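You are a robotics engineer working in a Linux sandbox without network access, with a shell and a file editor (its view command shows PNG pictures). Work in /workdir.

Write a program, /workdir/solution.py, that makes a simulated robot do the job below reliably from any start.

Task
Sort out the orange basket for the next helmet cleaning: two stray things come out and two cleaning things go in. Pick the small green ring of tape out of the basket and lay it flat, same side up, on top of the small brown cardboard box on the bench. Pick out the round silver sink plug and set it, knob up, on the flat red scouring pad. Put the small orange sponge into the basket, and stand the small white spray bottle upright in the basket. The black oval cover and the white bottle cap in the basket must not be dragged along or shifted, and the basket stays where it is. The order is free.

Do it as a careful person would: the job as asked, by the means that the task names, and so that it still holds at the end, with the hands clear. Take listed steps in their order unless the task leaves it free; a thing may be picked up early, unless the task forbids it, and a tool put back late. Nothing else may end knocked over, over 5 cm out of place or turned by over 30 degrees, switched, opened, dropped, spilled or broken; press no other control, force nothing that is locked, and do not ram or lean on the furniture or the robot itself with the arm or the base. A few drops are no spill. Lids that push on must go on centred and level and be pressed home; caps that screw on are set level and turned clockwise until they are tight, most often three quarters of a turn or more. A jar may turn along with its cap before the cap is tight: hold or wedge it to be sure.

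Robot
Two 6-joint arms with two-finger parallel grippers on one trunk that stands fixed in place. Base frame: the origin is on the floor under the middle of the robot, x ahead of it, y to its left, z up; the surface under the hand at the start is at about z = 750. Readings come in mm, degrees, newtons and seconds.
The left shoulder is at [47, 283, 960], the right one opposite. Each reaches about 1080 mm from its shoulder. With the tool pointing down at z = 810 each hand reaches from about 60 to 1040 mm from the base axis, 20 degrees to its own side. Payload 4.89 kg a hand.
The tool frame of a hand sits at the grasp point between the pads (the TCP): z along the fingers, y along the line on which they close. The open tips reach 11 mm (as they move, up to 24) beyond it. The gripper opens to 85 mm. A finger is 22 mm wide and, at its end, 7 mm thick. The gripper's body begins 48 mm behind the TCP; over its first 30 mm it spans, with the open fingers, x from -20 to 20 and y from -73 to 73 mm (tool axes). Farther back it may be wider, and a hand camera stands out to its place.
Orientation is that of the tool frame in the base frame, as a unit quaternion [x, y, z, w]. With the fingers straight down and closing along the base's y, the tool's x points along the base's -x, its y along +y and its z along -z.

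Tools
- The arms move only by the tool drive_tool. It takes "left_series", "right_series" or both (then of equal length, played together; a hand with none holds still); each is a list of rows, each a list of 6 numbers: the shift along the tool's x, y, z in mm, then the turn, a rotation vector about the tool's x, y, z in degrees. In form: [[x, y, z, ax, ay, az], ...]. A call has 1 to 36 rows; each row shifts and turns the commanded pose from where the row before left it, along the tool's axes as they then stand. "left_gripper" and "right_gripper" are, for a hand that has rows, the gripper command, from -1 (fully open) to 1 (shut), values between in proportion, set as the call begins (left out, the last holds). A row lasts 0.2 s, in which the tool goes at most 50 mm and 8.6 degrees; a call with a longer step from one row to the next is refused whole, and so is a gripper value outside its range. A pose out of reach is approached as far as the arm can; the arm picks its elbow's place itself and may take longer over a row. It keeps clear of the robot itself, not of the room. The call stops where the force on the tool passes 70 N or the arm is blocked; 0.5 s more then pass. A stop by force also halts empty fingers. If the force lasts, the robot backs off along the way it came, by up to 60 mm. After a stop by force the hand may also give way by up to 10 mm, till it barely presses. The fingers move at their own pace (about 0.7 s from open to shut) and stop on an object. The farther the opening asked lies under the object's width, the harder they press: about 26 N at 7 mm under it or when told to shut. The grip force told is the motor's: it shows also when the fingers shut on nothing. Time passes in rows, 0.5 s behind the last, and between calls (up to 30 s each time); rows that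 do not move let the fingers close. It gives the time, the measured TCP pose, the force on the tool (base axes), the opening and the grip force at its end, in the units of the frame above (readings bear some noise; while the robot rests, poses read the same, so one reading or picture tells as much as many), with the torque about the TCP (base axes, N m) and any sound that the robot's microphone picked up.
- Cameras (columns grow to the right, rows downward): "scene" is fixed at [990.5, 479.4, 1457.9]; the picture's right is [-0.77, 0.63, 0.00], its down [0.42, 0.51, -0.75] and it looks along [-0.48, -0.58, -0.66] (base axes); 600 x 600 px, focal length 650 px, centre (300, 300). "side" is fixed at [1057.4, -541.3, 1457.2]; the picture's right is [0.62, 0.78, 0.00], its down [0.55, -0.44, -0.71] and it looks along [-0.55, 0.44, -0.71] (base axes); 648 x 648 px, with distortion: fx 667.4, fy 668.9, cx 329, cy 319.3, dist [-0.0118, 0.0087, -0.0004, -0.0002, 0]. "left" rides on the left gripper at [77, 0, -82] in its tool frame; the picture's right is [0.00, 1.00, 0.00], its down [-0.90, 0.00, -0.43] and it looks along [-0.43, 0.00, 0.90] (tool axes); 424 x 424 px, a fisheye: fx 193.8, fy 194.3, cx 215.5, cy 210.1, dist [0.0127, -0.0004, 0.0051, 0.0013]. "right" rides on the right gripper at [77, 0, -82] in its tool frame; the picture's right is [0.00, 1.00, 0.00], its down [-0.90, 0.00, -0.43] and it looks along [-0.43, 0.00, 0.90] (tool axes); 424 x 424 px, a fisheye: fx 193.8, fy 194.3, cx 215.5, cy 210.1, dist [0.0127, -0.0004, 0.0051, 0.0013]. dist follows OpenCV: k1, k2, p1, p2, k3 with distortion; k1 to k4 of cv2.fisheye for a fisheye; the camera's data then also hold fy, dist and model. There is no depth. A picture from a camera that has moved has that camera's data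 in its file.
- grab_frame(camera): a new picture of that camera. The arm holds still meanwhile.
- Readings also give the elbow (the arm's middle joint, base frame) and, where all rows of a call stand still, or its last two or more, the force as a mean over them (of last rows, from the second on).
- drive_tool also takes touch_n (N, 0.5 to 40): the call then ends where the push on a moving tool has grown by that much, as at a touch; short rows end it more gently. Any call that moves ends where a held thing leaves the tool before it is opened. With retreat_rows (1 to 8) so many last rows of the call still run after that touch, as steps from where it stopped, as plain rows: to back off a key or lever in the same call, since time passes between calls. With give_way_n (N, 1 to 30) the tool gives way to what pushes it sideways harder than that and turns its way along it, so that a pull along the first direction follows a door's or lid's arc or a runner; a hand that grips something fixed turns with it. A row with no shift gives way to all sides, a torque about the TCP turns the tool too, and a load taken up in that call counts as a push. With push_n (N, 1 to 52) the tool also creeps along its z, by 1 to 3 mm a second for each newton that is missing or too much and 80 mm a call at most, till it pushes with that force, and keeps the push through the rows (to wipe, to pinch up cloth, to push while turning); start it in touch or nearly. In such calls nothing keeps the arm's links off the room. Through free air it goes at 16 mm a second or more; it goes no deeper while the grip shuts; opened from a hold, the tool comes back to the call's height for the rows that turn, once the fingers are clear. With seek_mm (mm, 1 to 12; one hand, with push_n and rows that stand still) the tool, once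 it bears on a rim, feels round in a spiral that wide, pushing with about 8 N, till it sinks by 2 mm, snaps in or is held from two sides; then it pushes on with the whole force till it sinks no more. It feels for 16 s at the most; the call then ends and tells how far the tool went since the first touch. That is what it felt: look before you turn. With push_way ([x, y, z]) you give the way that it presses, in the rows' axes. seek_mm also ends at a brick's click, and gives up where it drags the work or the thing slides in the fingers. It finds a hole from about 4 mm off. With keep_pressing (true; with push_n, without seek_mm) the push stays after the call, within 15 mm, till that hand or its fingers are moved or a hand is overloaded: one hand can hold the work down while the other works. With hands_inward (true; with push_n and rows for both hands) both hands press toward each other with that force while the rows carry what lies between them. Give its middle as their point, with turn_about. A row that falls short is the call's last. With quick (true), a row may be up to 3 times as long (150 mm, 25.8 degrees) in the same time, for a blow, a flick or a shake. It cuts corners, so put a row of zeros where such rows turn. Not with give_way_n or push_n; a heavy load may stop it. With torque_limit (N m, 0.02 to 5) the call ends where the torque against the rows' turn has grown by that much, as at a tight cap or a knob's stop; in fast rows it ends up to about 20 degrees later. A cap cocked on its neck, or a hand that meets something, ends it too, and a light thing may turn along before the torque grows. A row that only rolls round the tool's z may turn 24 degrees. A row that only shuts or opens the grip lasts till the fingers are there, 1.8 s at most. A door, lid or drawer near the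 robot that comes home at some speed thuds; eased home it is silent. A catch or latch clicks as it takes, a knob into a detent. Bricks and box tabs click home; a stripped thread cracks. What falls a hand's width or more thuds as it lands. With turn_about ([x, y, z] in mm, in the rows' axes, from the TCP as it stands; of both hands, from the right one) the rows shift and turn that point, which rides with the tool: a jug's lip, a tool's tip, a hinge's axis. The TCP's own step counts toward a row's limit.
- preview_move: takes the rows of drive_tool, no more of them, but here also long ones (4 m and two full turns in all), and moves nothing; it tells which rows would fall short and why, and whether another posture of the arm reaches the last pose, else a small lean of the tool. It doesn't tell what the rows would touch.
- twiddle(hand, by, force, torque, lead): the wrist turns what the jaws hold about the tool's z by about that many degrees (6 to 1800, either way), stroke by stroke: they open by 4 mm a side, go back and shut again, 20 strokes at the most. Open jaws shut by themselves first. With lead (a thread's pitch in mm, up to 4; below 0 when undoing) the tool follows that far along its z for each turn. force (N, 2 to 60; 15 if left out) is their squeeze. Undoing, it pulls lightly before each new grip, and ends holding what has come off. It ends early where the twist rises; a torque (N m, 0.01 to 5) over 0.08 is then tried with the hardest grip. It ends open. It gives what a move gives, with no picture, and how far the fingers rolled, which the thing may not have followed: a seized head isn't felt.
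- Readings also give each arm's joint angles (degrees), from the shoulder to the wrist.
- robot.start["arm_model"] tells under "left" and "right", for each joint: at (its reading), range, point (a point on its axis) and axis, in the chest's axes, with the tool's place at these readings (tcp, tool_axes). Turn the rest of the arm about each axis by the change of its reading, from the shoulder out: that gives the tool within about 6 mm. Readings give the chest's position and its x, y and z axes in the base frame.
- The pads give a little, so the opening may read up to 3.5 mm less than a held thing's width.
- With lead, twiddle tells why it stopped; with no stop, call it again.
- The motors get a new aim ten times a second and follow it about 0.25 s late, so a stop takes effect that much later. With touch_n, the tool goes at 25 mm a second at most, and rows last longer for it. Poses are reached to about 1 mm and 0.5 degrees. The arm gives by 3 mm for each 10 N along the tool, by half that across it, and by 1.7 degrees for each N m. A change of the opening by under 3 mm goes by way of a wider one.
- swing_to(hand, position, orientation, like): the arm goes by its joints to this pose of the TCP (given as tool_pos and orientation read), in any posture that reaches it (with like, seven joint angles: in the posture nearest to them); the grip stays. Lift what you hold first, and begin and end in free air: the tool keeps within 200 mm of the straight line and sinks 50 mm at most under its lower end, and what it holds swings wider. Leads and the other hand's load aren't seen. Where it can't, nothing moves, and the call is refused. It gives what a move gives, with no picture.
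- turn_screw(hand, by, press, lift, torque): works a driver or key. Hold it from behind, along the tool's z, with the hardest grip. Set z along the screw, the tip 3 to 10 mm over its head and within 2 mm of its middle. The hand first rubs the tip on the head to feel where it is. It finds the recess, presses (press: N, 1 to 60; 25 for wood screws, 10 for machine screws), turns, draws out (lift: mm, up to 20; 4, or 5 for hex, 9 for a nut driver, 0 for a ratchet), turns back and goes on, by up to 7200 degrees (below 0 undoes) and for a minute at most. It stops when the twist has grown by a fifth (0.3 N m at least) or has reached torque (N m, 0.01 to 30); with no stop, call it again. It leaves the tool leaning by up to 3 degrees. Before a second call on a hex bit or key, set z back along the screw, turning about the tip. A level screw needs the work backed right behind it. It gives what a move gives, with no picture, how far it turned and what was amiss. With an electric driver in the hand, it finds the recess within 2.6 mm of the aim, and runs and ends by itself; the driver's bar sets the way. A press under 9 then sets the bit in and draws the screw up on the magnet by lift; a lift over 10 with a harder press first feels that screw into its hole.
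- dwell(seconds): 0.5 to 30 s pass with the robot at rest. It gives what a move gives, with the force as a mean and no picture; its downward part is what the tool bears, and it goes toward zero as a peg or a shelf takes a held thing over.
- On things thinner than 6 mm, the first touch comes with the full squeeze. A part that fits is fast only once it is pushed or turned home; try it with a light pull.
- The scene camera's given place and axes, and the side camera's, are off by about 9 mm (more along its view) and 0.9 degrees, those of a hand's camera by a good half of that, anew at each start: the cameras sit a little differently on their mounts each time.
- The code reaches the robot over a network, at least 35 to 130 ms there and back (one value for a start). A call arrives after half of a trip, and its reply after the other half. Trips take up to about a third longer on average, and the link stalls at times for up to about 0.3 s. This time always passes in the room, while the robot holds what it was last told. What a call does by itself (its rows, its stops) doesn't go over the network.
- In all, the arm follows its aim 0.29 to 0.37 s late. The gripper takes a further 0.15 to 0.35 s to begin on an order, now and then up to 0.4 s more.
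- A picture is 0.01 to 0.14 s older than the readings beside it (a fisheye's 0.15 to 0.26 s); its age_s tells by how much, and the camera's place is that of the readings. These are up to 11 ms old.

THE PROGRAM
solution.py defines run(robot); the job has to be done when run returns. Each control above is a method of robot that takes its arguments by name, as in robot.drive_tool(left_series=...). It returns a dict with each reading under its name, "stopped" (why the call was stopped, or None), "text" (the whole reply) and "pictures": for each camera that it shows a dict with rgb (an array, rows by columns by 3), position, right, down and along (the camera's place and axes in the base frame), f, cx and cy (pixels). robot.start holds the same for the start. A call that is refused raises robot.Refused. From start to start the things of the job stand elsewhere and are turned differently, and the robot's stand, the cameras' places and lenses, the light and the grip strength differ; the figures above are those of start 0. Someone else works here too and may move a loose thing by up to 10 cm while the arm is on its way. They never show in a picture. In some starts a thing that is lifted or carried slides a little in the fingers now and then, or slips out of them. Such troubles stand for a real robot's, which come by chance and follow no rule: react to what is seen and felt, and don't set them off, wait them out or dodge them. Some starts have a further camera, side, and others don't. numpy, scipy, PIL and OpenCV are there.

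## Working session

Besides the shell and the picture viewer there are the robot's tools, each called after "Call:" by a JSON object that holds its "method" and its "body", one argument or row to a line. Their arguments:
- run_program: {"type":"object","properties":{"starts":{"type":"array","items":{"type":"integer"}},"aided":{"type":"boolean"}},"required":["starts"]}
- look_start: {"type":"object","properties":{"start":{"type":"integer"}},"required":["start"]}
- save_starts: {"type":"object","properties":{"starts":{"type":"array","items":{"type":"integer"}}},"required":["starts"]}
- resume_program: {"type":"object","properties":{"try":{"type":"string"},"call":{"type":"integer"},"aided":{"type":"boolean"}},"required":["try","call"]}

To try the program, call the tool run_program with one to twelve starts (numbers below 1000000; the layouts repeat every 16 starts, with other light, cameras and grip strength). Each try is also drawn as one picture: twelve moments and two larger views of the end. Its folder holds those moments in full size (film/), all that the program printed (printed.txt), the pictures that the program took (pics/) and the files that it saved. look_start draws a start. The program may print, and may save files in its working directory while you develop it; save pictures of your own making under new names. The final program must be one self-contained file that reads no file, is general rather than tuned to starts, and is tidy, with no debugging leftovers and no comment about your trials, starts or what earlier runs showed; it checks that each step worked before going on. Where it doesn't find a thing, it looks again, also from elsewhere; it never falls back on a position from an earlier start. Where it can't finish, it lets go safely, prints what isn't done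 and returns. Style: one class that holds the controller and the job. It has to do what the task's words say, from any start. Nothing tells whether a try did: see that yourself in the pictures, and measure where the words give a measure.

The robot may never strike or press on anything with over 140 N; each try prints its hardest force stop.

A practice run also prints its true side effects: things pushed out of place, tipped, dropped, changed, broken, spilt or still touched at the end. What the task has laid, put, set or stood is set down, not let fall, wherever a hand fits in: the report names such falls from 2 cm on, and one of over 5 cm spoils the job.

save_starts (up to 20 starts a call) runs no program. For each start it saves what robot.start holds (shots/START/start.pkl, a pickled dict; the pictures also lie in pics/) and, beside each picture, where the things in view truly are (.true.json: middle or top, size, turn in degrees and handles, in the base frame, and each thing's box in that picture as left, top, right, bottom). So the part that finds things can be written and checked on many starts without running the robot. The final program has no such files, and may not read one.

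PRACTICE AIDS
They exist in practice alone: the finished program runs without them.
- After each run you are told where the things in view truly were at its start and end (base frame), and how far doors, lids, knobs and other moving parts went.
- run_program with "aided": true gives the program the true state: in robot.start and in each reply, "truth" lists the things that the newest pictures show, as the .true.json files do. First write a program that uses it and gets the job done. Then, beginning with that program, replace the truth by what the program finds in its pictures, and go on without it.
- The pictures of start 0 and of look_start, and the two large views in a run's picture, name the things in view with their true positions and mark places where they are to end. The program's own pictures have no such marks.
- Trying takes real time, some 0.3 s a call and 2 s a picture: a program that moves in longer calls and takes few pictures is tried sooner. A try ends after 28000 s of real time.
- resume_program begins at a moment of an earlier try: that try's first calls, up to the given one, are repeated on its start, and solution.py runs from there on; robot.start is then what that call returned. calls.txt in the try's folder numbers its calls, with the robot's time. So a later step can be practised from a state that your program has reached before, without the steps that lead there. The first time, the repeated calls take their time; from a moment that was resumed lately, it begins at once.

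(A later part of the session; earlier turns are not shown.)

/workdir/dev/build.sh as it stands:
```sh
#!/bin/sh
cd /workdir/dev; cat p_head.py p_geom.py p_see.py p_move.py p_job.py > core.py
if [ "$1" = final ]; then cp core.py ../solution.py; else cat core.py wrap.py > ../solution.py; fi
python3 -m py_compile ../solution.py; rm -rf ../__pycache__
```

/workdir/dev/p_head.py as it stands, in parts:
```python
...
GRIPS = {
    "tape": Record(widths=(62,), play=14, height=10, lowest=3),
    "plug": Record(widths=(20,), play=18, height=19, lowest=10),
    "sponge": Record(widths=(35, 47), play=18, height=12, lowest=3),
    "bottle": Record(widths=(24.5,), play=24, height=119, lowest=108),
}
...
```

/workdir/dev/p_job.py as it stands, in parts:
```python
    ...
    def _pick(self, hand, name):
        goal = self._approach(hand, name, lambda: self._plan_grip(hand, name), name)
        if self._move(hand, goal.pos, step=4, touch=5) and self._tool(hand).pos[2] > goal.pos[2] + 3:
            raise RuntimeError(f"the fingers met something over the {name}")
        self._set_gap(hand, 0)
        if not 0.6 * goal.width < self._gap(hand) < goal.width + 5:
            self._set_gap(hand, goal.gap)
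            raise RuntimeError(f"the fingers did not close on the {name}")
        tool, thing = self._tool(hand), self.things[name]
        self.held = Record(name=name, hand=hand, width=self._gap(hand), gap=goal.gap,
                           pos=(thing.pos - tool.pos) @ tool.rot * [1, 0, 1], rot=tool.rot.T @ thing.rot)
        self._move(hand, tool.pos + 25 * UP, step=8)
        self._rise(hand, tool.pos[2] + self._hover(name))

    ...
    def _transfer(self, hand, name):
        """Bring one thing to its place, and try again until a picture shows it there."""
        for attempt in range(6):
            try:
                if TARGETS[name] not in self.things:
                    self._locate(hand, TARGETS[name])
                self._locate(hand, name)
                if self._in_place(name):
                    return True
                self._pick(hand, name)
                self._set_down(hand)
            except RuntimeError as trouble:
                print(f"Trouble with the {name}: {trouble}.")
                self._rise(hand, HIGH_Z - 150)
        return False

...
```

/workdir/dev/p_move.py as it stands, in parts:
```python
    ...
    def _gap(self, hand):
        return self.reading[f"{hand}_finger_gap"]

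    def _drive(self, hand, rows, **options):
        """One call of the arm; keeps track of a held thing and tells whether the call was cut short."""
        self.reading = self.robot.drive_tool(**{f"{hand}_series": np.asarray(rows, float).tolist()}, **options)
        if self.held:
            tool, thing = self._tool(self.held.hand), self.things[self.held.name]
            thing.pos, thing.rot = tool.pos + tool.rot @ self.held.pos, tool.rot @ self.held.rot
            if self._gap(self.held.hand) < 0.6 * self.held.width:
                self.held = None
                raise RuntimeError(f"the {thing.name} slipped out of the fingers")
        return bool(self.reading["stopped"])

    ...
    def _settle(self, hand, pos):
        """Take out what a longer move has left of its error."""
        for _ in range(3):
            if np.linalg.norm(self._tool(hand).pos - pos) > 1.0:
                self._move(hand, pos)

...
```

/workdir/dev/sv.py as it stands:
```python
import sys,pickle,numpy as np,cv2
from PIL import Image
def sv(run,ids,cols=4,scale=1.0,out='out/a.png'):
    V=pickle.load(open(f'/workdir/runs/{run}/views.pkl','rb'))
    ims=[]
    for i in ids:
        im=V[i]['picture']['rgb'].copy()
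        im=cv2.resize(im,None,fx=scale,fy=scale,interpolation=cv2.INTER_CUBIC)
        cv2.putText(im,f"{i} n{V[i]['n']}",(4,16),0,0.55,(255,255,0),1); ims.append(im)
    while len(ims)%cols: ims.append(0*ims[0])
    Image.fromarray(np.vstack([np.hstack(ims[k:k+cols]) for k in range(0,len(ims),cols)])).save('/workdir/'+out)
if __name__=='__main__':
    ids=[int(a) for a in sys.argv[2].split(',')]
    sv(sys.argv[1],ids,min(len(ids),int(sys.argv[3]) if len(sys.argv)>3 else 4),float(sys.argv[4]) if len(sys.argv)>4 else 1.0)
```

View /workdir/out/a.png

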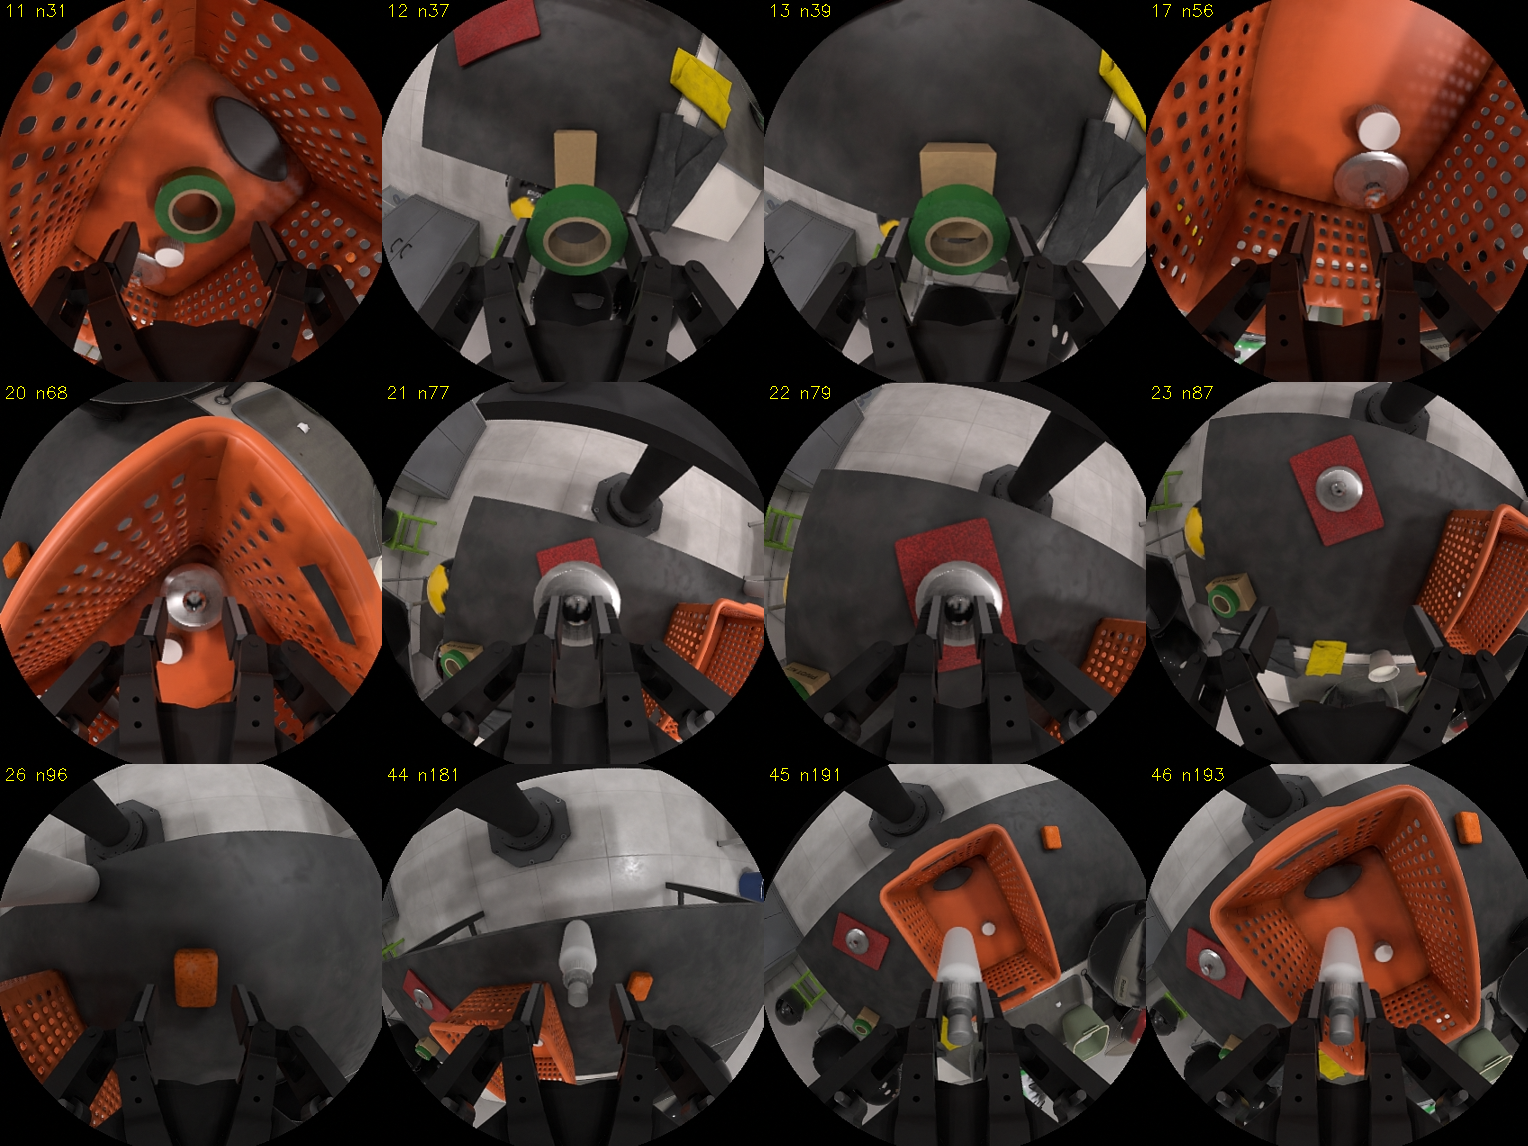

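```bash
cd /workdir
python3 - <<'E'
import re
p='dev/p_head.py'; s=open(p).read()
s=s.replace('"tape": Record(widths=(62,), play=14,','"tape": Record(widths=(62,), squeezed=56, play=14,')
s=s.replace('"plug": Record(widths=(20,), play=18,','"plug": Record(widths=(20,), squeezed=12, play=18,')
s=s.replace('"sponge": Record(widths=(35, 47), play=18,','"sponge": Record(widths=(35, 47), squeezed=3, play=18,')
s=s.replace('"bottle": Record(widths=(24.5,), play=24,','"bottle": Record(widths=(24.5,), squeezed=10, play=24,')
open(p,'w').write(s)
p='dev/p_move.py'; s=open(p).read()
s=s.replace('< 0.6 * self.held.width:','< GRIPS[thing.name].squeezed:')
s=s.replace('- pos) > 1.0:','- pos) > 1.8:')
open(p,'w').write(s)
p='dev/p_job.py'; s=open(p).read()
s=s.replace('if not 0.6 * goal.width < self._gap(hand)','if not GRIPS[name].squeezed < self._gap(hand)')
s=s.replace('range(6):\n            try','range(4):\n            try')
open(p,'w').write(s)
E
dev/build.sh
```

```text
(no output)
```

Call:
{"method": "run_program", "body": {
  "starts": [1,2,3,4,5,6,7,8],
  "aided": true
}}

```text
start 1: the program ran to its end; ended at 342 s after 147 calls; force stops 0; side effects: none; picture: runs/006_start1/film.png
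truly, at the start (base frame, mm): insulating tape middle [621.0, -98.0, 763.0], turned -162.0 degrees; pivot kit box middle [791.0, -386.0, 770.0], turned 28.0 degrees; plug middle [515.0, -142.0, 767.0], turned -162.0 degrees; scouring pad middle [524.0, -496.0, 755.0], turned 86.0 degrees; orange applicator sponge middle [570.0, 200.0, 762.0]; basket top [593.0, -107.0, 754.0], turned -72.0 degrees; small white spray bottle middle [866.0, 14.0, 816.0], turned 33.0 degrees; spare pivot cover middle [686.0, -76.0, 758.0], turned -71.0 degrees; yellow oil bottle cap middle [573.0, -129.0, 763.0], turned -162.0 degrees; orange basket middle [593.0, -107.0, 815.0], turned -72.0 degrees; spray button middle [866.0, 14.0, 894.0], slid to -0.0 (shut 0.0, open 5.0); grey helmet visor middle [888.0, 243.0, 860.0], turned to -0.0 degrees (shut 0.0, open 75.0)
truly, at the end (base frame, mm): insulating tape middle [789.0, -386.0, 799.0], turned 100.0 degrees; pivot kit box middle [791.0, -386.0, 770.0], turned 28.0 degrees; plug middle [525.0, -496.0, 772.0], turned 143.0 degrees; scouring pad middle [524.0, -496.0, 754.0], turned 87.0 degrees; orange applicator sponge middle [617.0, -91.0, 766.0]; basket top [593.0, -107.0, 754.0], turned -72.0 degrees; small white spray bottle middle [521.0, -103.0, 820.0], turned 46.0 degrees; spare pivot cover middle [686.0, -76.0, 758.0], turned -71.0 degrees; yellow oil bottle cap middle [573.0, -129.0, 763.0], turned -162.0 degrees
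truly, parts that move: spray button slides from 0 (shut) to 5 (open) mm: -0 at the start, -0 to -0 on the way, -0 at the end; grey helmet visor turns from 0 (shut) to 75 (open) degrees: -0 at the start, -0 to -0 on the way, -0 at the end; red helmet visor turns from 0 (shut) to 75 (open) degrees: 39.6 at the start, 39.6 to 39.6 on the way, 39.6 at the end; white helmet visor turns from 0 (shut) to 75 (open) degrees: -0 at the start, -0 to -0 on the way, -0 at the end; white helmet left vent slider slides from 0 (shut) to 9 (open) mm: -0 at the start, -0 to -0 on the way, -0 at the end; black and yellow helmet visor turns from 0 (shut) to 75 (open) degrees: -0 at the start, -0 to -0 on the way, -0 at the end; grey helmet right vent slider slides from 0 (shut) to 9 (open) mm: -0 at the start, -0 to -0 on the way, -0 at the end

start 2: the program ran to its end; ended at 373 s after 160 calls; force stops 0; side effects: none; picture: runs/006_start2/film.png
truly, at the start (base frame, mm): insulating tape middle [551.0, 101.0, 763.0], turned -180.0 degrees; pivot kit box middle [531.0, -197.0, 770.0], turned 61.0 degrees; plug middle [436.0, 92.0, 767.0], turned -180.0 degrees; scouring pad middle [471.0, -418.0, 754.0], turned -128.0 degrees; orange applicator sponge middle [470.0, 250.0, 762.0]; basket top [521.0, 101.0, 754.0], turned -90.0 degrees; small white spray bottle middle [585.0, 263.0, 816.0], turned -180.0 degrees; spare pivot cover middle [619.0, 101.0, 758.0], turned -89.0 degrees; yellow oil bottle cap middle [495.0, 86.0, 763.0], turned -180.0 degrees; spray button middle [585.0, 263.0, 894.0], slid to -0.0 (shut 0.0, open 5.0); grey helmet middle [788.0, 378.0, 879.0], turned 0.0 degrees; grey helmet visor middle [788.0, 293.0, 860.0], turned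 to -0.0 degrees (shut 0.0, open 75.0); paper cup middle [814.0, -77.0, 778.0], turned -90.0 degrees; yellow polishing cloth middle [849.0, -217.0, 754.0], its own corners [[768.0, -175.0, 753.0], [797.0, -179.0, 753.0], [928.0, -214.0, 757.0], [905.0, -163.0, 758.0]], 59% lying open; white helmet visor middle [946.0, -86.0, 850.0], turned to -0.0 degrees (shut 0.0, open 75.0); orange basket middle [521.0, 101.0, 815.0], turned -90.0 degrees
truly, at the end (base frame, mm): insulating tape middle [530.0, -195.0, 799.0], turned 110.0 degrees; pivot kit box middle [531.0, -197.0, 770.0], turned 61.0 degrees; plug middle [470.0, -418.0, 772.0], turned 138.0 degrees; scouring pad middle [470.0, -418.0, 754.0], turned -128.0 degrees; orange applicator sponge middle [554.0, 92.0, 766.0]; basket top [521.0, 101.0, 754.0], turned -90.0 degrees; small white spray bottle middle [451.0, 131.0, 820.0], turned 144.0 degrees; spare pivot cover middle [619.0, 101.0, 758.0], turned -89.0 degrees; yellow oil bottle cap middle [495.0, 86.0, 763.0], turned -180.0 degrees; grey helmet right vent slider middle [734.0, 481.0, 957.0], slid to -0.0 (shut 0.0, open 9.0)
truly, parts that move: spray button slides from 0 (shut) to 5 (open) mm: -0 at the start, -0 to -0 on the way, -0 at the end; grey helmet visor turns from 0 (shut) to 75 (open) degrees: -0 at the start, -0 to -0 on the way, -0 at the end; white helmet visor turns from 0 (shut) to 75 (open) degrees: -0 at the start, -0 to -0 on the way, -0 at the end; red helmet visor turns from 0 (shut) to 75 (open) degrees: 39.6 at the start, 39.6 to 39.6 on the way, 39.6 at the end; grey helmet right vent slider slides from 0 (shut) to 9 (open) mm: -0 at the start, -0 to -0 on the way, -0 at the end; black and yellow helmet visor turns from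 0 (shut) to 75 (open) degrees: -0 at the start, -0 to -0 on the way, -0 at the end
Trouble with the bottle: the bottle slipped out of the fingers.

start 3: the program ran to its end; ended at 356 s after 148 calls; force stops 0; side effects: none; picture: runs/006_start3/film.png
truly, at the start (base frame, mm): insulating tape middle [591.0, 44.0, 763.0], turned 24.0 degrees; pivot kit box middle [741.0, -258.0, 770.0], turned -153.0 degrees; plug middle [692.0, 98.0, 767.0], turned 24.0 degrees; scouring pad middle [583.0, -195.0, 755.0], turned 170.0 degrees; orange applicator sponge middle [520.0, 300.0, 762.0]; basket top [618.0, 56.0, 754.0], turned 114.0 degrees; small white spray bottle middle [444.0, 301.0, 816.0], turned 153.0 degrees; spare pivot cover middle [528.0, 17.0, 758.0], turned 115.0 degrees; yellow oil bottle cap middle [636.0, 80.0, 763.0], turned 24.0 degrees; grey helmet visor middle [838.0, 343.0, 860.0], turned to -0.0 degrees (shut 0.0, open 75.0); grey helmet right vent slider middle [784.0, 531.0, 957.0], slid to -0.0 (shut 0.0, open 9.0); grey helmet middle [838.0, 429.0, 879.0], turned 0.0 degrees; spray button middle [444.0, 301.0, 894.0], slid to -0.0 (shut 0.0, open 5.0); grey helmet left vent slider middle [892.0, 531.0, 957.0], slid to -0.0 (shut 0.0, open 9.0); orange basket middle [618.0, 56.0, 815.0], turned 114.0 degrees; chin strap ring middle [901.0, 295.0, 755.0], turned -90.0 degrees
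truly, at the end (base frame, mm): insulating tape middle [740.0, -259.0, 799.0], turned -103.0 degrees; pivot kit box middle [741.0, -258.0, 770.0], turned -153.0 degrees; plug middle [583.0, -193.0, 772.0], turned -14.0 degrees; scouring pad middle [583.0, -195.0, 754.0], turned 170.0 degrees; orange applicator sponge middle [599.0, 25.0, 766.0]; basket top [618.0, 56.0, 754.0], turned 114.0 degrees; small white spray bottle middle [694.0, 59.0, 820.0], turned 128.0 degrees; spare pivot cover middle [528.0, 17.0, 758.0], turned 115.0 degrees; yellow oil bottle cap middle [636.0, 80.0, 763.0], turned 24.0 degrees
truly, parts that move: grey helmet visor turns from 0 (shut) to 75 (open) degrees: -0 at the start, -0 to -0 on the way, -0 at the end; grey helmet right vent slider slides from 0 (shut) to 9 (open) mm: -0 at the start, -0 to -0 on the way, -0 at the end; spray button slides from 0 (shut) to 5 (open) mm: -0 at the start, -0 to -0 on the way, -0 at the end; grey helmet left vent slider slides from 0 (shut) to 9 (open) mm: -0 at the start, -0 to -0 on the way, -0 at the end; red helmet visor turns from 0 (shut) to 75 (open) degrees: 39.6 at the start, 39.6 to 39.6 on the way, 39.6 at the end; white helmet visor turns from 0 (shut) to 75 (open) degrees: -0 at the start, -0 to -0 on the way, -0 at the end; white helmet left vent slider slides from 0 (shut) to 9 (open) mm: -0 at the start, -0 to -0 on the way, -0 at the end; white helmet right vent slider slides from 0 (shut) to 9 (open) mm: -0 at the start, -0 to -0 on the way, -0 at the end

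start 4: the program ran to its end; ended at 331 s after 145 calls; force stops 0; side effects: none; picture: runs/006_start4/film.png
truly, at the start (base frame, mm): insulating tape middle [513.0, 44.0, 763.0], turned 87.0 degrees; pivot kit box middle [767.0, -356.0, 770.0], turned -111.0 degrees; plug middle [511.0, 159.0, 767.0], turned 87.0 degrees; scouring pad middle [569.0, -411.0, 755.0], turned -178.0 degrees; orange applicator sponge middle [520.0, 300.0, 762.0]; basket top [515.0, 74.0, 754.0], turned 177.0 degrees; small white spray bottle middle [753.0, 94.0, 816.0], turned 88.0 degrees; spare pivot cover middle [510.0, -24.0, 758.0], turned 178.0 degrees; yellow oil bottle cap middle [501.0, 101.0, 763.0], turned 87.0 degrees; spray button middle [753.0, 94.0, 894.0], slid to -0.0 (shut 0.0, open 5.0); grey helmet visor middle [838.0, 343.0, 860.0], turned to -0.0 degrees (shut 0.0, open 75.0); grey helmet middle [838.0, 429.0, 879.0], turned 0.0 degrees; orange basket middle [515.0, 74.0, 815.0], turned 177.0 degrees; grey helmet right vent slider middle [784.0, 531.0, 957.0], slid to -0.0 (shut 0.0, open 9.0); chin strap ring middle [901.0, 295.0, 755.0], turned -90.0 degrees; grey helmet left vent slider middle [892.0, 531.0, 957.0], slid to -0.0 (shut 0.0, open 9.0)
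truly, at the end (base frame, mm): insulating tape middle [767.0, -355.0, 799.0], turned 113.0 degrees; pivot kit box middle [767.0, -356.0, 770.0], turned -111.0 degrees; plug middle [570.0, -411.0, 772.0], turned -68.0 degrees; scouring pad middle [569.0, -411.0, 754.0], turned -178.0 degrees; orange applicator sponge middle [512.0, 44.0, 766.0]; basket top [515.0, 74.0, 754.0], turned 177.0 degrees; small white spray bottle middle [550.0, 141.0, 820.0], turned 96.0 degrees; spare pivot cover middle [510.0, -24.0, 758.0], turned 178.0 degrees; yellow oil bottle cap middle [501.0, 101.0, 763.0], turned 87.0 degrees
truly, parts that move: spray button slides from 0 (shut) to 5 (open) mm: -0 at the start, -0 to -0 on the way, -0 at the end; grey helmet visor turns from 0 (shut) to 75 (open) degrees: -0 at the start, -0 to -0 on the way, -0 at the end; grey helmet right vent slider slides from 0 (shut) to 9 (open) mm: -0 at the start, -0 to -0 on the way, -0 at the end; grey helmet left vent slider slides from 0 (shut) to 9 (open) mm: -0 at the start, -0 to -0 on the way, -0 at the end; white helmet visor turns from 0 (shut) to 75 (open) degrees: -0 at the start, -0 to -0 on the way, -0 at the end; black and yellow helmet visor turns from 0 (shut) to 75 (open) degrees: -0 at the start, -0 to -0 on the way, -0 at the end; white helmet left vent slider slides from 0 (shut) to 9 (open) mm: -0 at the start, -0 to -0 on the way, -0 at the end; white helmet right vent slider slides from 0 (shut) to 9 (open) mm: -0 at the start, -0 to -0 on the way, -0 at the end
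Trouble with the plug: the plug slipped out of the fingers.

start 5: the program ran to its end; ended at 334 s after 139 calls; force stops 0; side effects: none; picture: runs/006_start5/film.png
truly, at the start (base frame, mm): insulating tape middle [539.0, 63.0, 763.0], turned -31.0 degrees; pivot kit box middle [612.0, -251.0, 770.0], turned 39.0 degrees; plug middle [642.0, 12.0, 767.0], turned -31.0 degrees; scouring pad middle [409.0, -295.0, 755.0], turned 39.0 degrees; orange applicator sponge middle [470.0, 300.0, 762.0]; basket top [565.0, 48.0, 754.0], turned 59.0 degrees; small white spray bottle middle [651.0, 245.0, 816.0], turned -88.0 degrees; spare pivot cover middle [481.0, 98.0, 758.0], turned 60.0 degrees; yellow oil bottle cap middle [595.0, 47.0, 763.0], turned -31.0 degrees; spray button middle [651.0, 245.0, 894.0], slid to -0.0 (shut 0.0, open 5.0); grey helmet visor middle [788.0, 343.0, 860.0], turned to -0.0 degrees (shut 0.0, open 75.0); grey helmet middle [788.0, 428.0, 879.0], turned 0.0 degrees; grey helmet right vent slider middle [734.0, 531.0, 957.0], slid to -0.0 (shut 0.0, open 9.0); chin strap ring middle [851.0, 295.0, 755.0], turned -90.0 degrees; grey buffing cloth middle [867.0, -354.0, 759.0], its own corners [[820.0, -238.0, 758.0], [898.0, -456.0, 767.0], [829.0, -432.0, 761.0], [911.0, -221.0, 774.0]], 50% lying open; yellow polishing cloth middle [849.0, -167.0, 754.0], its own corners [[768.0, -125.0, 753.0], [797.0, -129.0, 753.0], [928.0, -164.0, 757.0], [905.0, -113.0, 758.0]], 59% lying open
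truly, at the end (base frame, mm): insulating tape middle [613.0, -252.0, 799.0], turned -97.0 degrees; pivot kit box middle [612.0, -251.0, 770.0], turned 39.0 degrees; plug middle [407.0, -291.0, 772.0], turned -56.0 degrees; scouring pad middle [409.0, -295.0, 754.0], turned 39.0 degrees; orange applicator sponge middle [529.0, 47.0, 766.0]; basket top [565.0, 48.0, 754.0], turned 59.0 degrees; small white spray bottle middle [610.0, -12.0, 820.0], turned -73.0 degrees; spare pivot cover middle [481.0, 98.0, 758.0], turned 60.0 degrees; yellow oil bottle cap middle [595.0, 48.0, 763.0], turned -31.0 degrees
truly, parts that move: spray button slides from 0 (shut) to 5 (open) mm: -0 at the start, -0 to -0 on the way, -0 at the end; grey helmet visor turns from 0 (shut) to 75 (open) degrees: -0 at the start, -0 to -0 on the way, -0 at the end; grey helmet right vent slider slides from 0 (shut) to 9 (open) mm: -0 at the start, -0 to -0 on the way, -0 at the end; red helmet visor turns from 0 (shut) to 75 (open) degrees: 39.6 at the start, 39.6 to 39.6 on the way, 39.6 at the end; white helmet visor turns from 0 (shut) to 75 (open) degrees: -0 at the start, -0 to -0 on the way, -0 at the end

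start 6: the program ran to its end; ended at 579 s after 258 calls; force stops 0; side effects: spray tipped; picture: runs/006_start6/film.png
truly, at the start (base frame, mm): insulating tape middle [524.0, -118.0, 763.0], turned 23.0 degrees; pivot kit box middle [692.0, -355.0, 770.0], turned 165.0 degrees; plug middle [627.0, -65.0, 767.0], turned 23.0 degrees; scouring pad middle [554.0, -405.0, 755.0], turned 100.0 degrees; orange applicator sponge middle [470.0, 250.0, 762.0]; basket top [552.0, -106.0, 754.0], turned 113.0 degrees; small white spray bottle middle [704.0, 93.0, 816.0], turned -144.0 degrees; spare pivot cover middle [462.0, -144.0, 758.0], turned 114.0 degrees; yellow oil bottle cap middle [570.0, -82.0, 763.0], turned 23.0 degrees; spray button middle [704.0, 93.0, 894.0], slid to -0.0 (shut 0.0, open 5.0); grey buffing cloth middle [867.0, -404.0, 759.0], its own corners [[820.0, -288.0, 758.0], [898.0, -506.0, 767.0], [830.0, -482.0, 761.0], [911.0, -271.0, 774.0]], 50% lying open; grey helmet visor middle [788.0, 293.0, 860.0], turned to -0.0 degrees (shut 0.0, open 75.0); orange basket middle [552.0, -106.0, 815.0], turned 113.0 degrees; yellow polishing cloth middle [849.0, -217.0, 754.0], its own corners [[768.0, -175.0, 753.0], [797.0, -179.0, 753.0], [928.0, -214.0, 757.0], [905.0, -163.0, 758.0]], 59% lying open; grey helmet middle [788.0, 379.0, 879.0], turned 0.0 degrees; grey helmet right vent slider middle [734.0, 481.0, 957.0], slid to -0.0 (shut 0.0, open 9.0)
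truly, at the end (base frame, mm): insulating tape middle [693.0, -355.0, 799.0], turned 34.0 degrees; pivot kit box middle [692.0, -355.0, 770.0], turned 165.0 degrees; plug middle [554.0, -404.0, 772.0], turned -39.0 degrees; scouring pad middle [554.0, -405.0, 754.0], turned 100.0 degrees; orange applicator sponge middle [525.0, -116.0, 766.0]; basket top [552.0, -106.0, 754.0], turned 113.0 degrees; small white spray bottle middle [628.0, 67.0, 768.0], turned -4.0 degrees; spare pivot cover middle [462.0, -144.0, 758.0], turned 114.0 degrees; yellow oil bottle cap middle [570.0, -82.0, 763.0], turned 23.0 degrees
truly, parts that move: spray button slides from 0 (shut) to 5 (open) mm: -0 at the start, -0 to -0 on the way, -0 at the end; grey helmet visor turns from 0 (shut) to 75 (open) degrees: -0 at the start, -0 to -0 on the way, -0 at the end; grey helmet right vent slider slides from 0 (shut) to 9 (open) mm: -0 at the start, -0 to -0 on the way, -0 at the end; red helmet visor turns from 0 (shut) to 75 (open) degrees: 39.6 at the start, 39.6 to 39.6 on the way, 39.6 at the end; white helmet visor turns from 0 (shut) to 75 (open) degrees: -0 at the start, -0 to -0 on the way, -0 at the end; black and yellow helmet visor turns from 0 (shut) to 75 (open) degrees: -0 at the start, -0 to -0 on the way, -0 at the end; white helmet right vent slider slides from 0 (shut) to 9 (open) mm: -0 at the start, -0 to -0 on the way, -0 at the end
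Trouble with the bottle: the bottle slipped out of the fingers.
Trouble with the bottle: the hand did not get to the bottle.
Trouble with the bottle: the hand did not get to the bottle.
Trouble with the bottle: the hand did not get to the bottle.

start 7: the program ran to its end; ended at 316 s after 139 calls; force stops 0; side effects: none; picture: runs/006_start7/film.png
truly, at the start (base frame, mm): insulating tape middle [633.0, 83.0, 763.0], turned -160.0 degrees; pivot kit box middle [707.0, -248.0, 770.0], turned 137.0 degrees; plug middle [528.0, 36.0, 767.0], turned -160.0 degrees; scouring pad middle [513.0, -237.0, 755.0], turned -2.0 degrees; orange applicator sponge middle [520.0, 300.0, 762.0]; basket top [605.0, 73.0, 754.0], turned -70.0 degrees; small white spray bottle middle [647.0, 254.0, 816.0], turned 1.0 degrees; spare pivot cover middle [697.0, 106.0, 758.0], turned -69.0 degrees; yellow oil bottle cap middle [586.0, 50.0, 763.0], turned -160.0 degrees; spray button middle [647.0, 254.0, 894.0], slid to -0.0 (shut 0.0, open 5.0); grey helmet visor middle [838.0, 343.0, 860.0], turned to -0.0 degrees (shut 0.0, open 75.0); grey helmet middle [838.0, 428.0, 879.0], turned 0.0 degrees; orange basket middle [605.0, 73.0, 815.0], turned -70.0 degrees; yellow polishing cloth middle [899.0, -167.0, 754.0], its own corners [[818.0, -125.0, 753.0], [847.0, -129.0, 753.0], [978.0, -164.0, 757.0], [955.0, -113.0, 758.0]], 59% lying open; paper cup middle [864.0, -27.0, 778.0], turned -90.0 degrees; grey buffing cloth middle [917.0, -354.0, 759.0], its own corners [[870.0, -238.0, 758.0], [948.0, -456.0, 767.0], [879.0, -432.0, 761.0], [961.0, -221.0, 774.0]], 50% lying open
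truly, at the end (base frame, mm): insulating tape middle [711.0, -248.0, 799.0], turned -174.0 degrees; pivot kit box middle [707.0, -248.0, 770.0], turned 137.0 degrees; plug middle [512.0, -237.0, 772.0], turned 174.0 degrees; scouring pad middle [513.0, -237.0, 754.0], turned -2.0 degrees; orange applicator sponge middle [634.0, 84.0, 766.0]; basket top [605.0, 73.0, 754.0], turned -70.0 degrees; small white spray bottle middle [530.0, 77.0, 820.0], turned 16.0 degrees; spare pivot cover middle [697.0, 106.0, 758.0], turned -69.0 degrees; yellow oil bottle cap middle [586.0, 50.0, 763.0], turned -160.0 degrees
truly, parts that move: spray button slides from 0 (shut) to 5 (open) mm: -0 at the start, -0 to -0 on the way, -0 at the end; grey helmet visor turns from 0 (shut) to 75 (open) degrees: -0 at the start, -0 to -0 on the way, -0 at the end; grey helmet right vent slider slides from 0 (shut) to 9 (open) mm: -0 at the start, -0 to -0 on the way, -0 at the end; white helmet visor turns from 0 (shut) to 75 (open) degrees: -0 at the start, -0 to -0 on the way, -0 at the end

start 8: the program ran to its end; ended at 295 s after 125 calls; force stops 0; side effects: none; picture: runs/006_start8/film.png
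truly, at the start (base frame, mm): insulating tape middle [607.0, 24.0, 763.0], turned 37.0 degrees; pivot kit box middle [759.0, -304.0, 770.0], turned 120.0 degrees; plug middle [694.0, 99.0, 767.0], turned 37.0 degrees; scouring pad middle [576.0, -367.0, 755.0], turned 46.0 degrees; orange applicator sponge middle [520.0, 250.0, 762.0]; basket top [631.0, 42.0, 754.0], turned 127.0 degrees; small white spray bottle middle [672.0, 388.0, 816.0], turned 171.0 degrees; spare pivot cover middle [552.0, -16.0, 758.0], turned 127.0 degrees; yellow oil bottle cap middle [643.0, 69.0, 763.0], turned 37.0 degrees; spray button middle [672.0, 388.0, 894.0], slid to -0.0 (shut 0.0, open 5.0); orange basket middle [631.0, 42.0, 815.0], turned 127.0 degrees; grey helmet right vent slider middle [784.0, 481.0, 957.0], slid to -0.0 (shut 0.0, open 9.0); grey helmet visor middle [838.0, 293.0, 860.0], turned to -0.0 degrees (shut 0.0, open 75.0); grey helmet middle [838.0, 378.0, 879.0], turned 0.0 degrees; grey helmet left vent slider middle [892.0, 481.0, 957.0], slid to -0.0 (shut 0.0, open 9.0); paper cup middle [864.0, -77.0, 778.0], turned -90.0 degrees
truly, at the end (base frame, mm): insulating tape middle [760.0, -304.0, 799.0], turned -10.0 degrees; pivot kit box middle [759.0, -304.0, 770.0], turned 120.0 degrees; plug middle [577.0, -367.0, 772.0], turned -33.0 degrees; scouring pad middle [576.0, -367.0, 754.0], turned 46.0 degrees; orange applicator sponge middle [605.0, 29.0, 766.0]; basket top [631.0, 42.0, 754.0], turned 127.0 degrees; small white spray bottle middle [702.0, 59.0, 820.0], turned 140.0 degrees; spare pivot cover middle [552.0, -16.0, 758.0], turned 127.0 degrees; yellow oil bottle cap middle [643.0, 70.0, 763.0], turned 37.0 degrees
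truly, parts that move: spray button slides from 0 (shut) to 5 (open) mm: -0 at the start, -0 to -0 on the way, -0 at the end; grey helmet right vent slider slides from 0 (shut) to 9 (open) mm: -0 at the start, -0 to -0 on the way, -0 at the end; grey helmet visor turns from 0 (shut) to 75 (open) degrees: -0 at the start, -0 to -0 on the way, -0 at the end; grey helmet left vent slider slides from 0 (shut) to 9 (open) mm: -0 at the start, -0 to -0 on the way, -0 at the end; white helmet visor turns from 0 (shut) to 75 (open) degrees: -0 at the start, -0 to -0 on the way, -0 at the end; red helmet visor turns from 0 (shut) to 75 (open) degrees: 39.6 at the start, 39.6 to 39.6 on the way, 39.6 at the end; white helmet right vent slider slides from 0 (shut) to 9 (open) mm: -0 at the start, -0 to -0 on the way, -0 at the end
```

```bash
cd /workdir
for s in 1 2 3 4 5 6 7 8; do echo "== $s"; grep -hE "TRUTH (moved|in hand)|sound|heard|left the|leaves" runs/006_start$s/dev.txt | grep -v "in hand.*tilt 0$" | cut -c1-230; done
```

```text
== 1
46 118.9 TRUTH moved tape [789.0, -384.0, 836.0] -> [789.0, -386.0, 799.0] tilt 0
70 171.6 TRUTH moved plug [525.0, -497.0, 808.0] -> [525.0, -496.0, 772.0] tilt 0
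88 210.1 TRUTH in hand sponge [-2.5 -0.8 15.7] tilt None
90 215.7 TRUTH in hand sponge [-2.7 -0.3 15.2] tilt None
93 222.0 TRUTH in hand sponge [-2.3 -0.1 15.5] tilt None
95 225.4 TRUTH in hand sponge [-3.2  0.  15.8] tilt None
97 231.1 TRUTH in hand sponge [-2.8 -0.3 15. ] tilt None
100 237.0 TRUTH in hand sponge [-2.1 -0.2 15.3] tilt None
102 240.5 TRUTH in hand sponge [-2.8  0.4 15.8] tilt None
104 246.2 TRUTH in hand sponge [-2.3 -0.2 15.4] tilt None
107 252.1 TRUTH in hand sponge [-3.  -0.4 15.5] tilt None
109 255.7 TRUTH in hand sponge [-2.5 -0.2 15.9] tilt None
111 261.4 TRUTH in hand sponge [-2.6  0.7 15.4] tilt None
119 279.2 TRUTH moved sponge [623.0, -97.0, 800.0] -> [617.0, -91.0, 766.0] tilt None
146 335.5 TRUTH moved bottle [517.0, -103.0, 855.0] -> [521.0, -103.0, 820.0] tilt 0
== 2
49 118.6 TRUTH in hand tape [-0.   0.1 12. ] tilt 1
59 141.4 TRUTH moved tape [529.0, -196.0, 835.0] -> [530.0, -195.0, 799.0] tilt 0
74 174.9 TRUTH in hand plug [-0.2 -0.3 22.2] tilt 1
85 199.5 TRUTH moved plug [469.0, -417.0, 806.0] -> [470.0, -418.0, 772.0] tilt 0
104 250.2 TRUTH in hand sponge [-2.1  0.1 29. ] tilt None
106 256.0 TRUTH in hand sponge [-2.6 -0.6 29.5] tilt None
109 264.9 TRUTH in hand sponge [-2.6 -0.4 29.1] tilt None
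111 267.6 TRUTH in hand sponge [-2.8 -0.5 29.6] tilt None
113 273.3 TRUTH in hand sponge [-1.8  0.3 29.4] tilt None
120 287.7 TRUTH moved sponge [547.0, 103.0, 790.0] -> [554.0, 92.0, 766.0] tilt None
131 308.9   drive l 8 {} [585.1, 264.5, 1032.9] gap 0.0 26.3 F [0.6, -0.5, 0.1] stopped in row 8 (left hand): the held thing left the tool; the commanded pose is now the measured one heard: thud
135 317.6 TRUTH moved bottle [585.0, 263.0, 816.0] -> [585.0, 265.0, 816.0] tilt 0
151 350.8 TRUTH in hand bottle [ 0.1 -0.2 65. ] tilt 1
159 367.8 TRUTH moved bottle [450.0, 132.0, 856.0] -> [451.0, 131.0, 820.0] tilt 0
== 3
59 148.3 TRUTH moved tape [741.0, -259.0, 835.0] -> [740.0, -259.0, 799.0] tilt 0
82 199.7 TRUTH moved plug [583.0, -194.0, 807.0] -> [583.0, -193.0, 772.0] tilt 0
98 235.6 TRUTH in hand sponge [-1.6 -0.3 21.2] tilt None
100 241.4 TRUTH in hand sponge [-1.1 -0.2 20.6] tilt None
103 246.6 TRUTH in hand sponge [-2.1 -0.4 21.8] tilt None
105 253.7 TRUTH in hand sponge [-1.   0.5 21. ] tilt None
107 259.3 TRUTH in hand sponge [-1.7 -0.8 21. ] tilt None
110 268.9 TRUTH in hand sponge [-1.2 -0.1 20.8] tilt None
112 273.3 TRUTH in hand sponge [-1.6  0.3 20.9] tilt None
114 278.9 TRUTH in hand sponge [-1.9 -0.4 21.1] tilt None
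122 297.6 TRUTH moved sponge [599.0, 30.0, 798.0] -> [599.0, 25.0, 766.0] tilt None
147 350.1 TRUTH moved bottle [694.0, 58.0, 855.0] -> [694.0, 59.0, 820.0] tilt 0
== 4
37 104.5 TRUTH in hand tape [-2.2 -0.5 21.6] tilt 1
44 117.5 TRUTH moved tape [767.0, -356.0, 826.0] -> [767.0, -355.0, 799.0] tilt 0
56 145.9   drive r 27 {} [561.4, -383.7, 942.8] gap 0.3 30.4 F [-0.1, 1.2, 0.2] stopped in row 25 (right hand): the held thing left the tool; the commanded pose is now the measured one heard: thud
60 157.2 TRUTH moved plug [511.0, 159.0, 767.0] -> [548.0, -320.0, 763.0] tilt 0
73 180.8 TRUTH in hand plug [-0.6 -0.3 21.1] tilt 1
84 204.2 TRUTH moved plug [568.0, -409.0, 806.0] -> [570.0, -411.0, 772.0] tilt 0
109 253.7 TRUTH in hand sponge [-0.6 -0.1 28.7] tilt None
111 259.4 TRUTH in hand sponge [-0.5 -0.4 29.2] tilt None
118 274.3 TRUTH moved sponge [513.0, 43.0, 784.0] -> [512.0, 44.0, 766.0] tilt None
144 325.8 TRUTH moved bottle [549.0, 144.0, 855.0] -> [550.0, 141.0, 820.0] tilt 0
== 5
52 130.2 TRUTH moved tape [613.0, -249.0, 834.0] -> [613.0, -252.0, 799.0] tilt 0
77 187.8 TRUTH moved plug [409.0, -294.0, 806.0] -> [407.0, -291.0, 772.0] tilt 0
93 224.6 TRUTH in hand sponge [ 0.8  0.4 22.4] tilt None
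95 230.3 TRUTH in hand sponge [ 1.1  0.4 22.3] tilt None
98 236.2 TRUTH in hand sponge [ 1.5 -0.3 22.4] tilt None
101 244.6 TRUTH in hand sponge [ 1.  -0.1 22. ] tilt None
103 250.3 TRUTH in hand sponge [ 1.   0.3 22.7] tilt None
111 272.0 TRUTH moved sponge [534.0, 47.0, 798.0] -> [529.0, 47.0, 766.0] tilt None
138 328.2 TRUTH moved bottle [610.0, -13.0, 856.0] -> [610.0, -12.0, 820.0] tilt 0
== 6
46 123.9 TRUTH moved tape [693.0, -357.0, 834.0] -> [693.0, -355.0, 799.0] tilt 0
71 179.4 TRUTH moved plug [554.0, -405.0, 808.0] -> [554.0, -404.0, 772.0] tilt 0
87 220.2 TRUTH in hand sponge [ 0.7  0.2 16.8] tilt None
89 225.9 TRUTH in hand sponge [ 0.3 -0.  16.4] tilt None
97 247.8 TRUTH moved sponge [524.0, -117.0, 799.0] -> [525.0, -116.0, 766.0] tilt None
109 271.1   drive l 8 {} [704.1, 92.7, 1031.2] gap 0.1 20.3 F [-0.1, -1.0, -0.9] stopped in row 8 (left hand): the held thing left the tool; the commanded pose is now the measured one
113 279.4 TRUTH moved bottle [704.0, 93.0, 816.0] -> [628.0, 67.0, 768.0] tilt 90
== 7
55 137.1 TRUTH moved tape [710.0, -248.0, 834.0] -> [711.0, -248.0, 799.0] tilt 0
71 169.4 TRUTH in hand plug [ 1.1 -0.2 23.3] tilt 1
81 192.7 TRUTH moved plug [513.0, -237.0, 807.0] -> [512.0, -237.0, 772.0] tilt 0
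98 229.0 TRUTH in hand sponge [ 0.5  0.4 16.6] tilt None
100 232.1 TRUTH in hand sponge [ 0.7  0.2 16.2] tilt None
102 235.2 TRUTH in hand sponge [ 0.3  0.3 16.5] tilt None
104 240.8 TRUTH in hand sponge [ 0.4  0.1 16.2] tilt None
112 258.5 TRUTH moved sponge [634.0, 83.0, 801.0] -> [634.0, 84.0, 766.0] tilt None
128 288.8 TRUTH in hand bottle [-1.  -0.1 64.8] tilt 1
138 310.7 TRUTH moved bottle [531.0, 79.0, 856.0] -> [530.0, 77.0, 820.0] tilt 0
== 8
36 96.6 TRUTH in hand tape [-0.5  0.1 12.6] tilt 1
38 102.1 TRUTH in hand tape [ 0.1 -0.1 12.7] tilt 1
46 118.7 TRUTH moved tape [760.0, -302.0, 833.0] -> [760.0, -304.0, 799.0] tilt 0
71 173.0 TRUTH moved plug [576.0, -368.0, 809.0] -> [577.0, -367.0, 772.0] tilt 0
88 211.1 TRUTH in hand sponge [ 0.8  0.3 19.2] tilt None
90 216.8 TRUTH in hand sponge [ 0.8  0.5 19.3] tilt None
98 235.1 TRUTH moved sponge [604.0, 27.0, 800.0] -> [605.0, 29.0, 766.0] tilt None
113 266.3 TRUTH in hand bottle [ 8.7  0.7 68.4] tilt 1
115 271.9 TRUTH in hand bottle [ 8.5  1.3 67.7] tilt 1
124 289.1 TRUTH moved bottle [703.0, 59.0, 857.0] -> [702.0, 59.0, 820.0] tilt 0
```

```bash
cd /workdir; for s in 2 6; do echo "== $s"; awk '/TRANSFER .*bottle/{f=1} f' runs/006_start$s/dev.txt | head -24 | cut -c1-260; done; echo == 4;  awk '/TRANSFER .*plug/{f=1} f' runs/006_start4/dev.txt | sed -n 10,26p | cut -c1-260
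```

```text
== 2
120 287.7 TRANSFER ('left', 'bottle')
121 287.7   drive l 9 {} [663.6, 261.5, 1066.8] gap 84.9 0.1 F [0.3, 0.4, 0.4] 
122 290.9 look 33 left [ 586.  266. 1149.]
122 290.9 detect bottle ([584.7, 263.8, 750.0], -7, 'err', [-0.3, 0.8]) 1.0
122 290.9 PLAN bottle {'pos': [584.7, 263.8, 881.9], 'attitude': [-0.2, 0.0], 'room': 23.2, 'merit': 22.0, 'width': 24.5, 'gap': 48.5} 0.1
123 290.9   drive l 5 {} [586.1, 263.0, 1031.7] gap 84.9 0.0 F [0.2, 0.5, 0.5] 
124 293.2   drive l 6 {'left_gripper': -0.14} [586.0, 263.0, 1031.7] gap 49.2 0.0 F [-0.6, 0.2, 0.3] 
125 295.7 look 34 left [ 509.  264. 1114.]
126 295.7   drive l 13 {'touch_n': 6} [583.9, 264.5, 916.8] gap 49.0 0.0 F [-0.7, 0.1, -0.4] 
127 301.4 look 35 left [506. 265. 999.]
128 301.4   drive l 10 {'touch_n': 5} [584.8, 264.7, 881.2] gap 49.0 0.1 F [-0.3, -0.3, 0.8] 
129 304.4   drive l 6 {'left_gripper': 1.0} [584.8, 264.7, 881.2] gap 24.5 33.2 F [0.1, 0.8, 0.1] 
130 306.9   drive l 6 {} [585.4, 263.7, 905.6] gap 24.5 32.7 F [0.2, 0.4, -0.7] 
131 308.9   drive l 8 {} [585.1, 264.5, 1032.9] gap 0.0 26.3 F [0.6, -0.5, 0.1] stopped in row 8 (left hand): the held thing left the tool; the commanded pose is now the measured one heard: thud
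132 311.6   drive l 6 {'left_gripper': -1.0} [585.1, 264.5, 1032.8] gap 85.2 0.0 F [-0.3, 0.1, -0.1] 
133 314.6   drive l 3 {} [585.0, 264.3, 1053.0] gap 85.2 0.1 F [-0.1, -1.0, -0.2] 
134 316.1   drive l 4 {} [664.4, 260.7, 1065.9] gap 85.2 0.1 F [0.1, 0.4, 0.4] 
135 317.6 TRUTH moved bottle [585.0, 263.0, 816.0] -> [585.0, 265.0, 816.0] tilt 0
135 317.6 look 36 left [ 587.  264. 1148.]
135 317.6 detect bottle ([585.1, 265.1, 750.0], 19, 'err', [0.1, 0.1]) 1.0
135 317.6 detect bottle ([585.1, 265.1, 750.0], 19, 'err', [0.1, 0.1]) 1.0
135 317.6 PLAN bottle {'pos': [585.1, 265.1, 881.9], 'attitude': [-0.2, 0.0], 'room': 23.2, 'merit': 22.0, 'width': 24.5, 'gap': 48.5} 0.0
136 317.6   drive l 5 {} [583.0, 263.9, 1032.7] gap 85.2 0.0 F [-0.9, 0.1, 0.4] 
137 319.8   drive l 6 {'left_gripper': -0.14} [583.0, 263.9, 1032.8] gap 48.3 0.0 F [0.0, -0.1, 0.9] 
== 6
97 247.8 TRANSFER ('left', 'bottle')
98 247.8   drive l 13 {} [779.2, 70.4, 1066.0] gap 85.2 0.0 F [0.4, 0.1, 0.2] 
99 251.7 look 27 left [ 705.   91. 1148.]
99 251.7 detect bottle ([704.2, 92.4, 750.0], 6, 'err', [0.2, -0.6]) 1.0
99 251.7 PLAN bottle {'pos': [704.2, 92.4, 881.9], 'attitude': [-17.9, 0.0], 'room': 23.2, 'merit': 22.0, 'width': 24.5, 'gap': 48.5} 0.1
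100 251.7   drive l 4 {} [704.7, 93.9, 1032.0] gap 85.2 0.1 F [0.7, 0.1, -0.4] 
101 253.7   drive l 6 {'left_gripper': -0.14} [704.8, 93.8, 1031.9] gap 48.3 0.0 F [-0.7, -0.4, 0.2] 
102 256.2 look 28 left [ 632.  118. 1114.]
103 256.2   drive l 13 {'touch_n': 6} [704.5, 92.8, 919.1] gap 48.3 0.0 F [0.0, -0.7, 0.0] 
104 261.9 look 29 left [ 631.  116. 1001.]
104 261.9 detect sponge None None
105 261.9   drive l 3 {} [703.8, 92.2, 916.1] gap 48.3 0.1 F [-0.5, 0.1, 0.5] 
106 263.8   drive l 10 {'touch_n': 5} [703.4, 91.9, 882.1] gap 48.3 0.1 F [1.0, 0.1, -0.4] 
107 266.5   drive l 6 {'left_gripper': 1.0} [703.4, 91.9, 882.3] gap 24.5 25.2 F [0.1, 0.8, 0.0] 
108 269.1   drive l 6 {} [703.2, 92.0, 907.2] gap 24.5 24.8 F [0.0, -0.1, -1.3] 
109 271.1   drive l 8 {} [704.1, 92.7, 1031.2] gap 0.1 20.3 F [-0.1, -1.0, -0.9] stopped in row 8 (left hand): the held thing left the tool; the commanded pose is now the measured one
110 273.4   drive l 6 {'left_gripper': -1.0} [704.0, 92.6, 1031.2] gap 84.8 0.1 F [-0.5, 0.7, 0.0] 
111 276.4   drive l 3 {} [703.5, 91.6, 1051.8] gap 84.8 0.0 F [0.7, 0.3, 0.4] 
112 277.8   drive l 4 {} [779.8, 69.3, 1067.7] gap 84.8 0.0 F [0.3, 0.7, 0.0] 
113 279.4 TRUTH moved bottle [704.0, 93.0, 816.0] -> [628.0, 67.0, 768.0] tilt 90
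113 279.4 look 30 left [ 706.   91. 1149.]
113 279.4 detect bottle None None
113 279.4 detect bottle ([633.0, 67.3, 750.0], -26, 'err', [5.0, 0.3]) 0.63
114 279.4   drive l 4 {} [706.0, 41.4, 1093.2] gap 84.8 0.2 F [-0.8, -0.8, -0.4] 
== 4
51 136.1 look 17 right [540.  59. 879.]
51 136.1 detect basket None None
51 136.1 detect cap None None
52 136.1   drive r 10 {'touch_n': 5} [512.4, 154.2, 790.4] gap 37.7 0.1 F [-0.5, 0.2, -0.3] 
53 139.2   drive r 6 {'right_gripper': 1.0} [512.4, 154.1, 790.5] gap 20.9 39.2 F [-0.1, -0.6, -0.4] 
54 141.7   drive r 6 {} [512.4, 153.6, 814.9] gap 20.9 38.6 F [-0.4, 0.5, 0.6] 
55 143.6   drive r 8 {} [512.1, 153.7, 940.8] gap 20.9 38.7 F [0.2, 0.0, -0.9] 
55 145.9 PLAN plug {'pos': [564.5, -409.7, 795.5], 'attitude': [-13.3, -18.0], 'room': 40.0, 'merit': 23.1} 0.0
56 145.9   drive r 27 {} [561.4, -383.7, 942.8] gap 0.3 30.4 F [-0.1, 1.2, 0.2] stopped in row 25 (right hand): the held thing left the tool; the commanded pose is now the measured one heard: thud
57 151.4   drive r 3 {} [561.5, -383.4, 979.9] gap 0.3 30.3 F [0.2, 0.2, -0.3] 
58 152.7   drive r 6 {'right_gripper': -1.0} [561.5, -383.4, 979.9] gap 84.7 0.0 F [0.3, 0.2, -0.1] 
59 155.4   drive r 5 {} [641.9, -399.6, 947.3] gap 84.7 0.1 F [0.2, 0.3, 0.0] 
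60 157.2 TRUTH moved plug [511.0, 159.0, 767.0] -> [548.0, -320.0, 763.0] tilt 0
60 157.2 look 18 right [ 567. -384. 1029.]
60 157.2 detect plug ([548.0, -321.6, 750.0], 0, 'err', [0.0, -1.6]) 0.82
60 157.2 detect plug ([548.0, -321.6, 750.0], 0, 'err', [0.0, -1.6]) 0.82
61 157.2   drive r 4 {} [624.3, -326.8, 949.3] gap 84.7 0.0 F [-0.6, -0.6, -0.8] 
```

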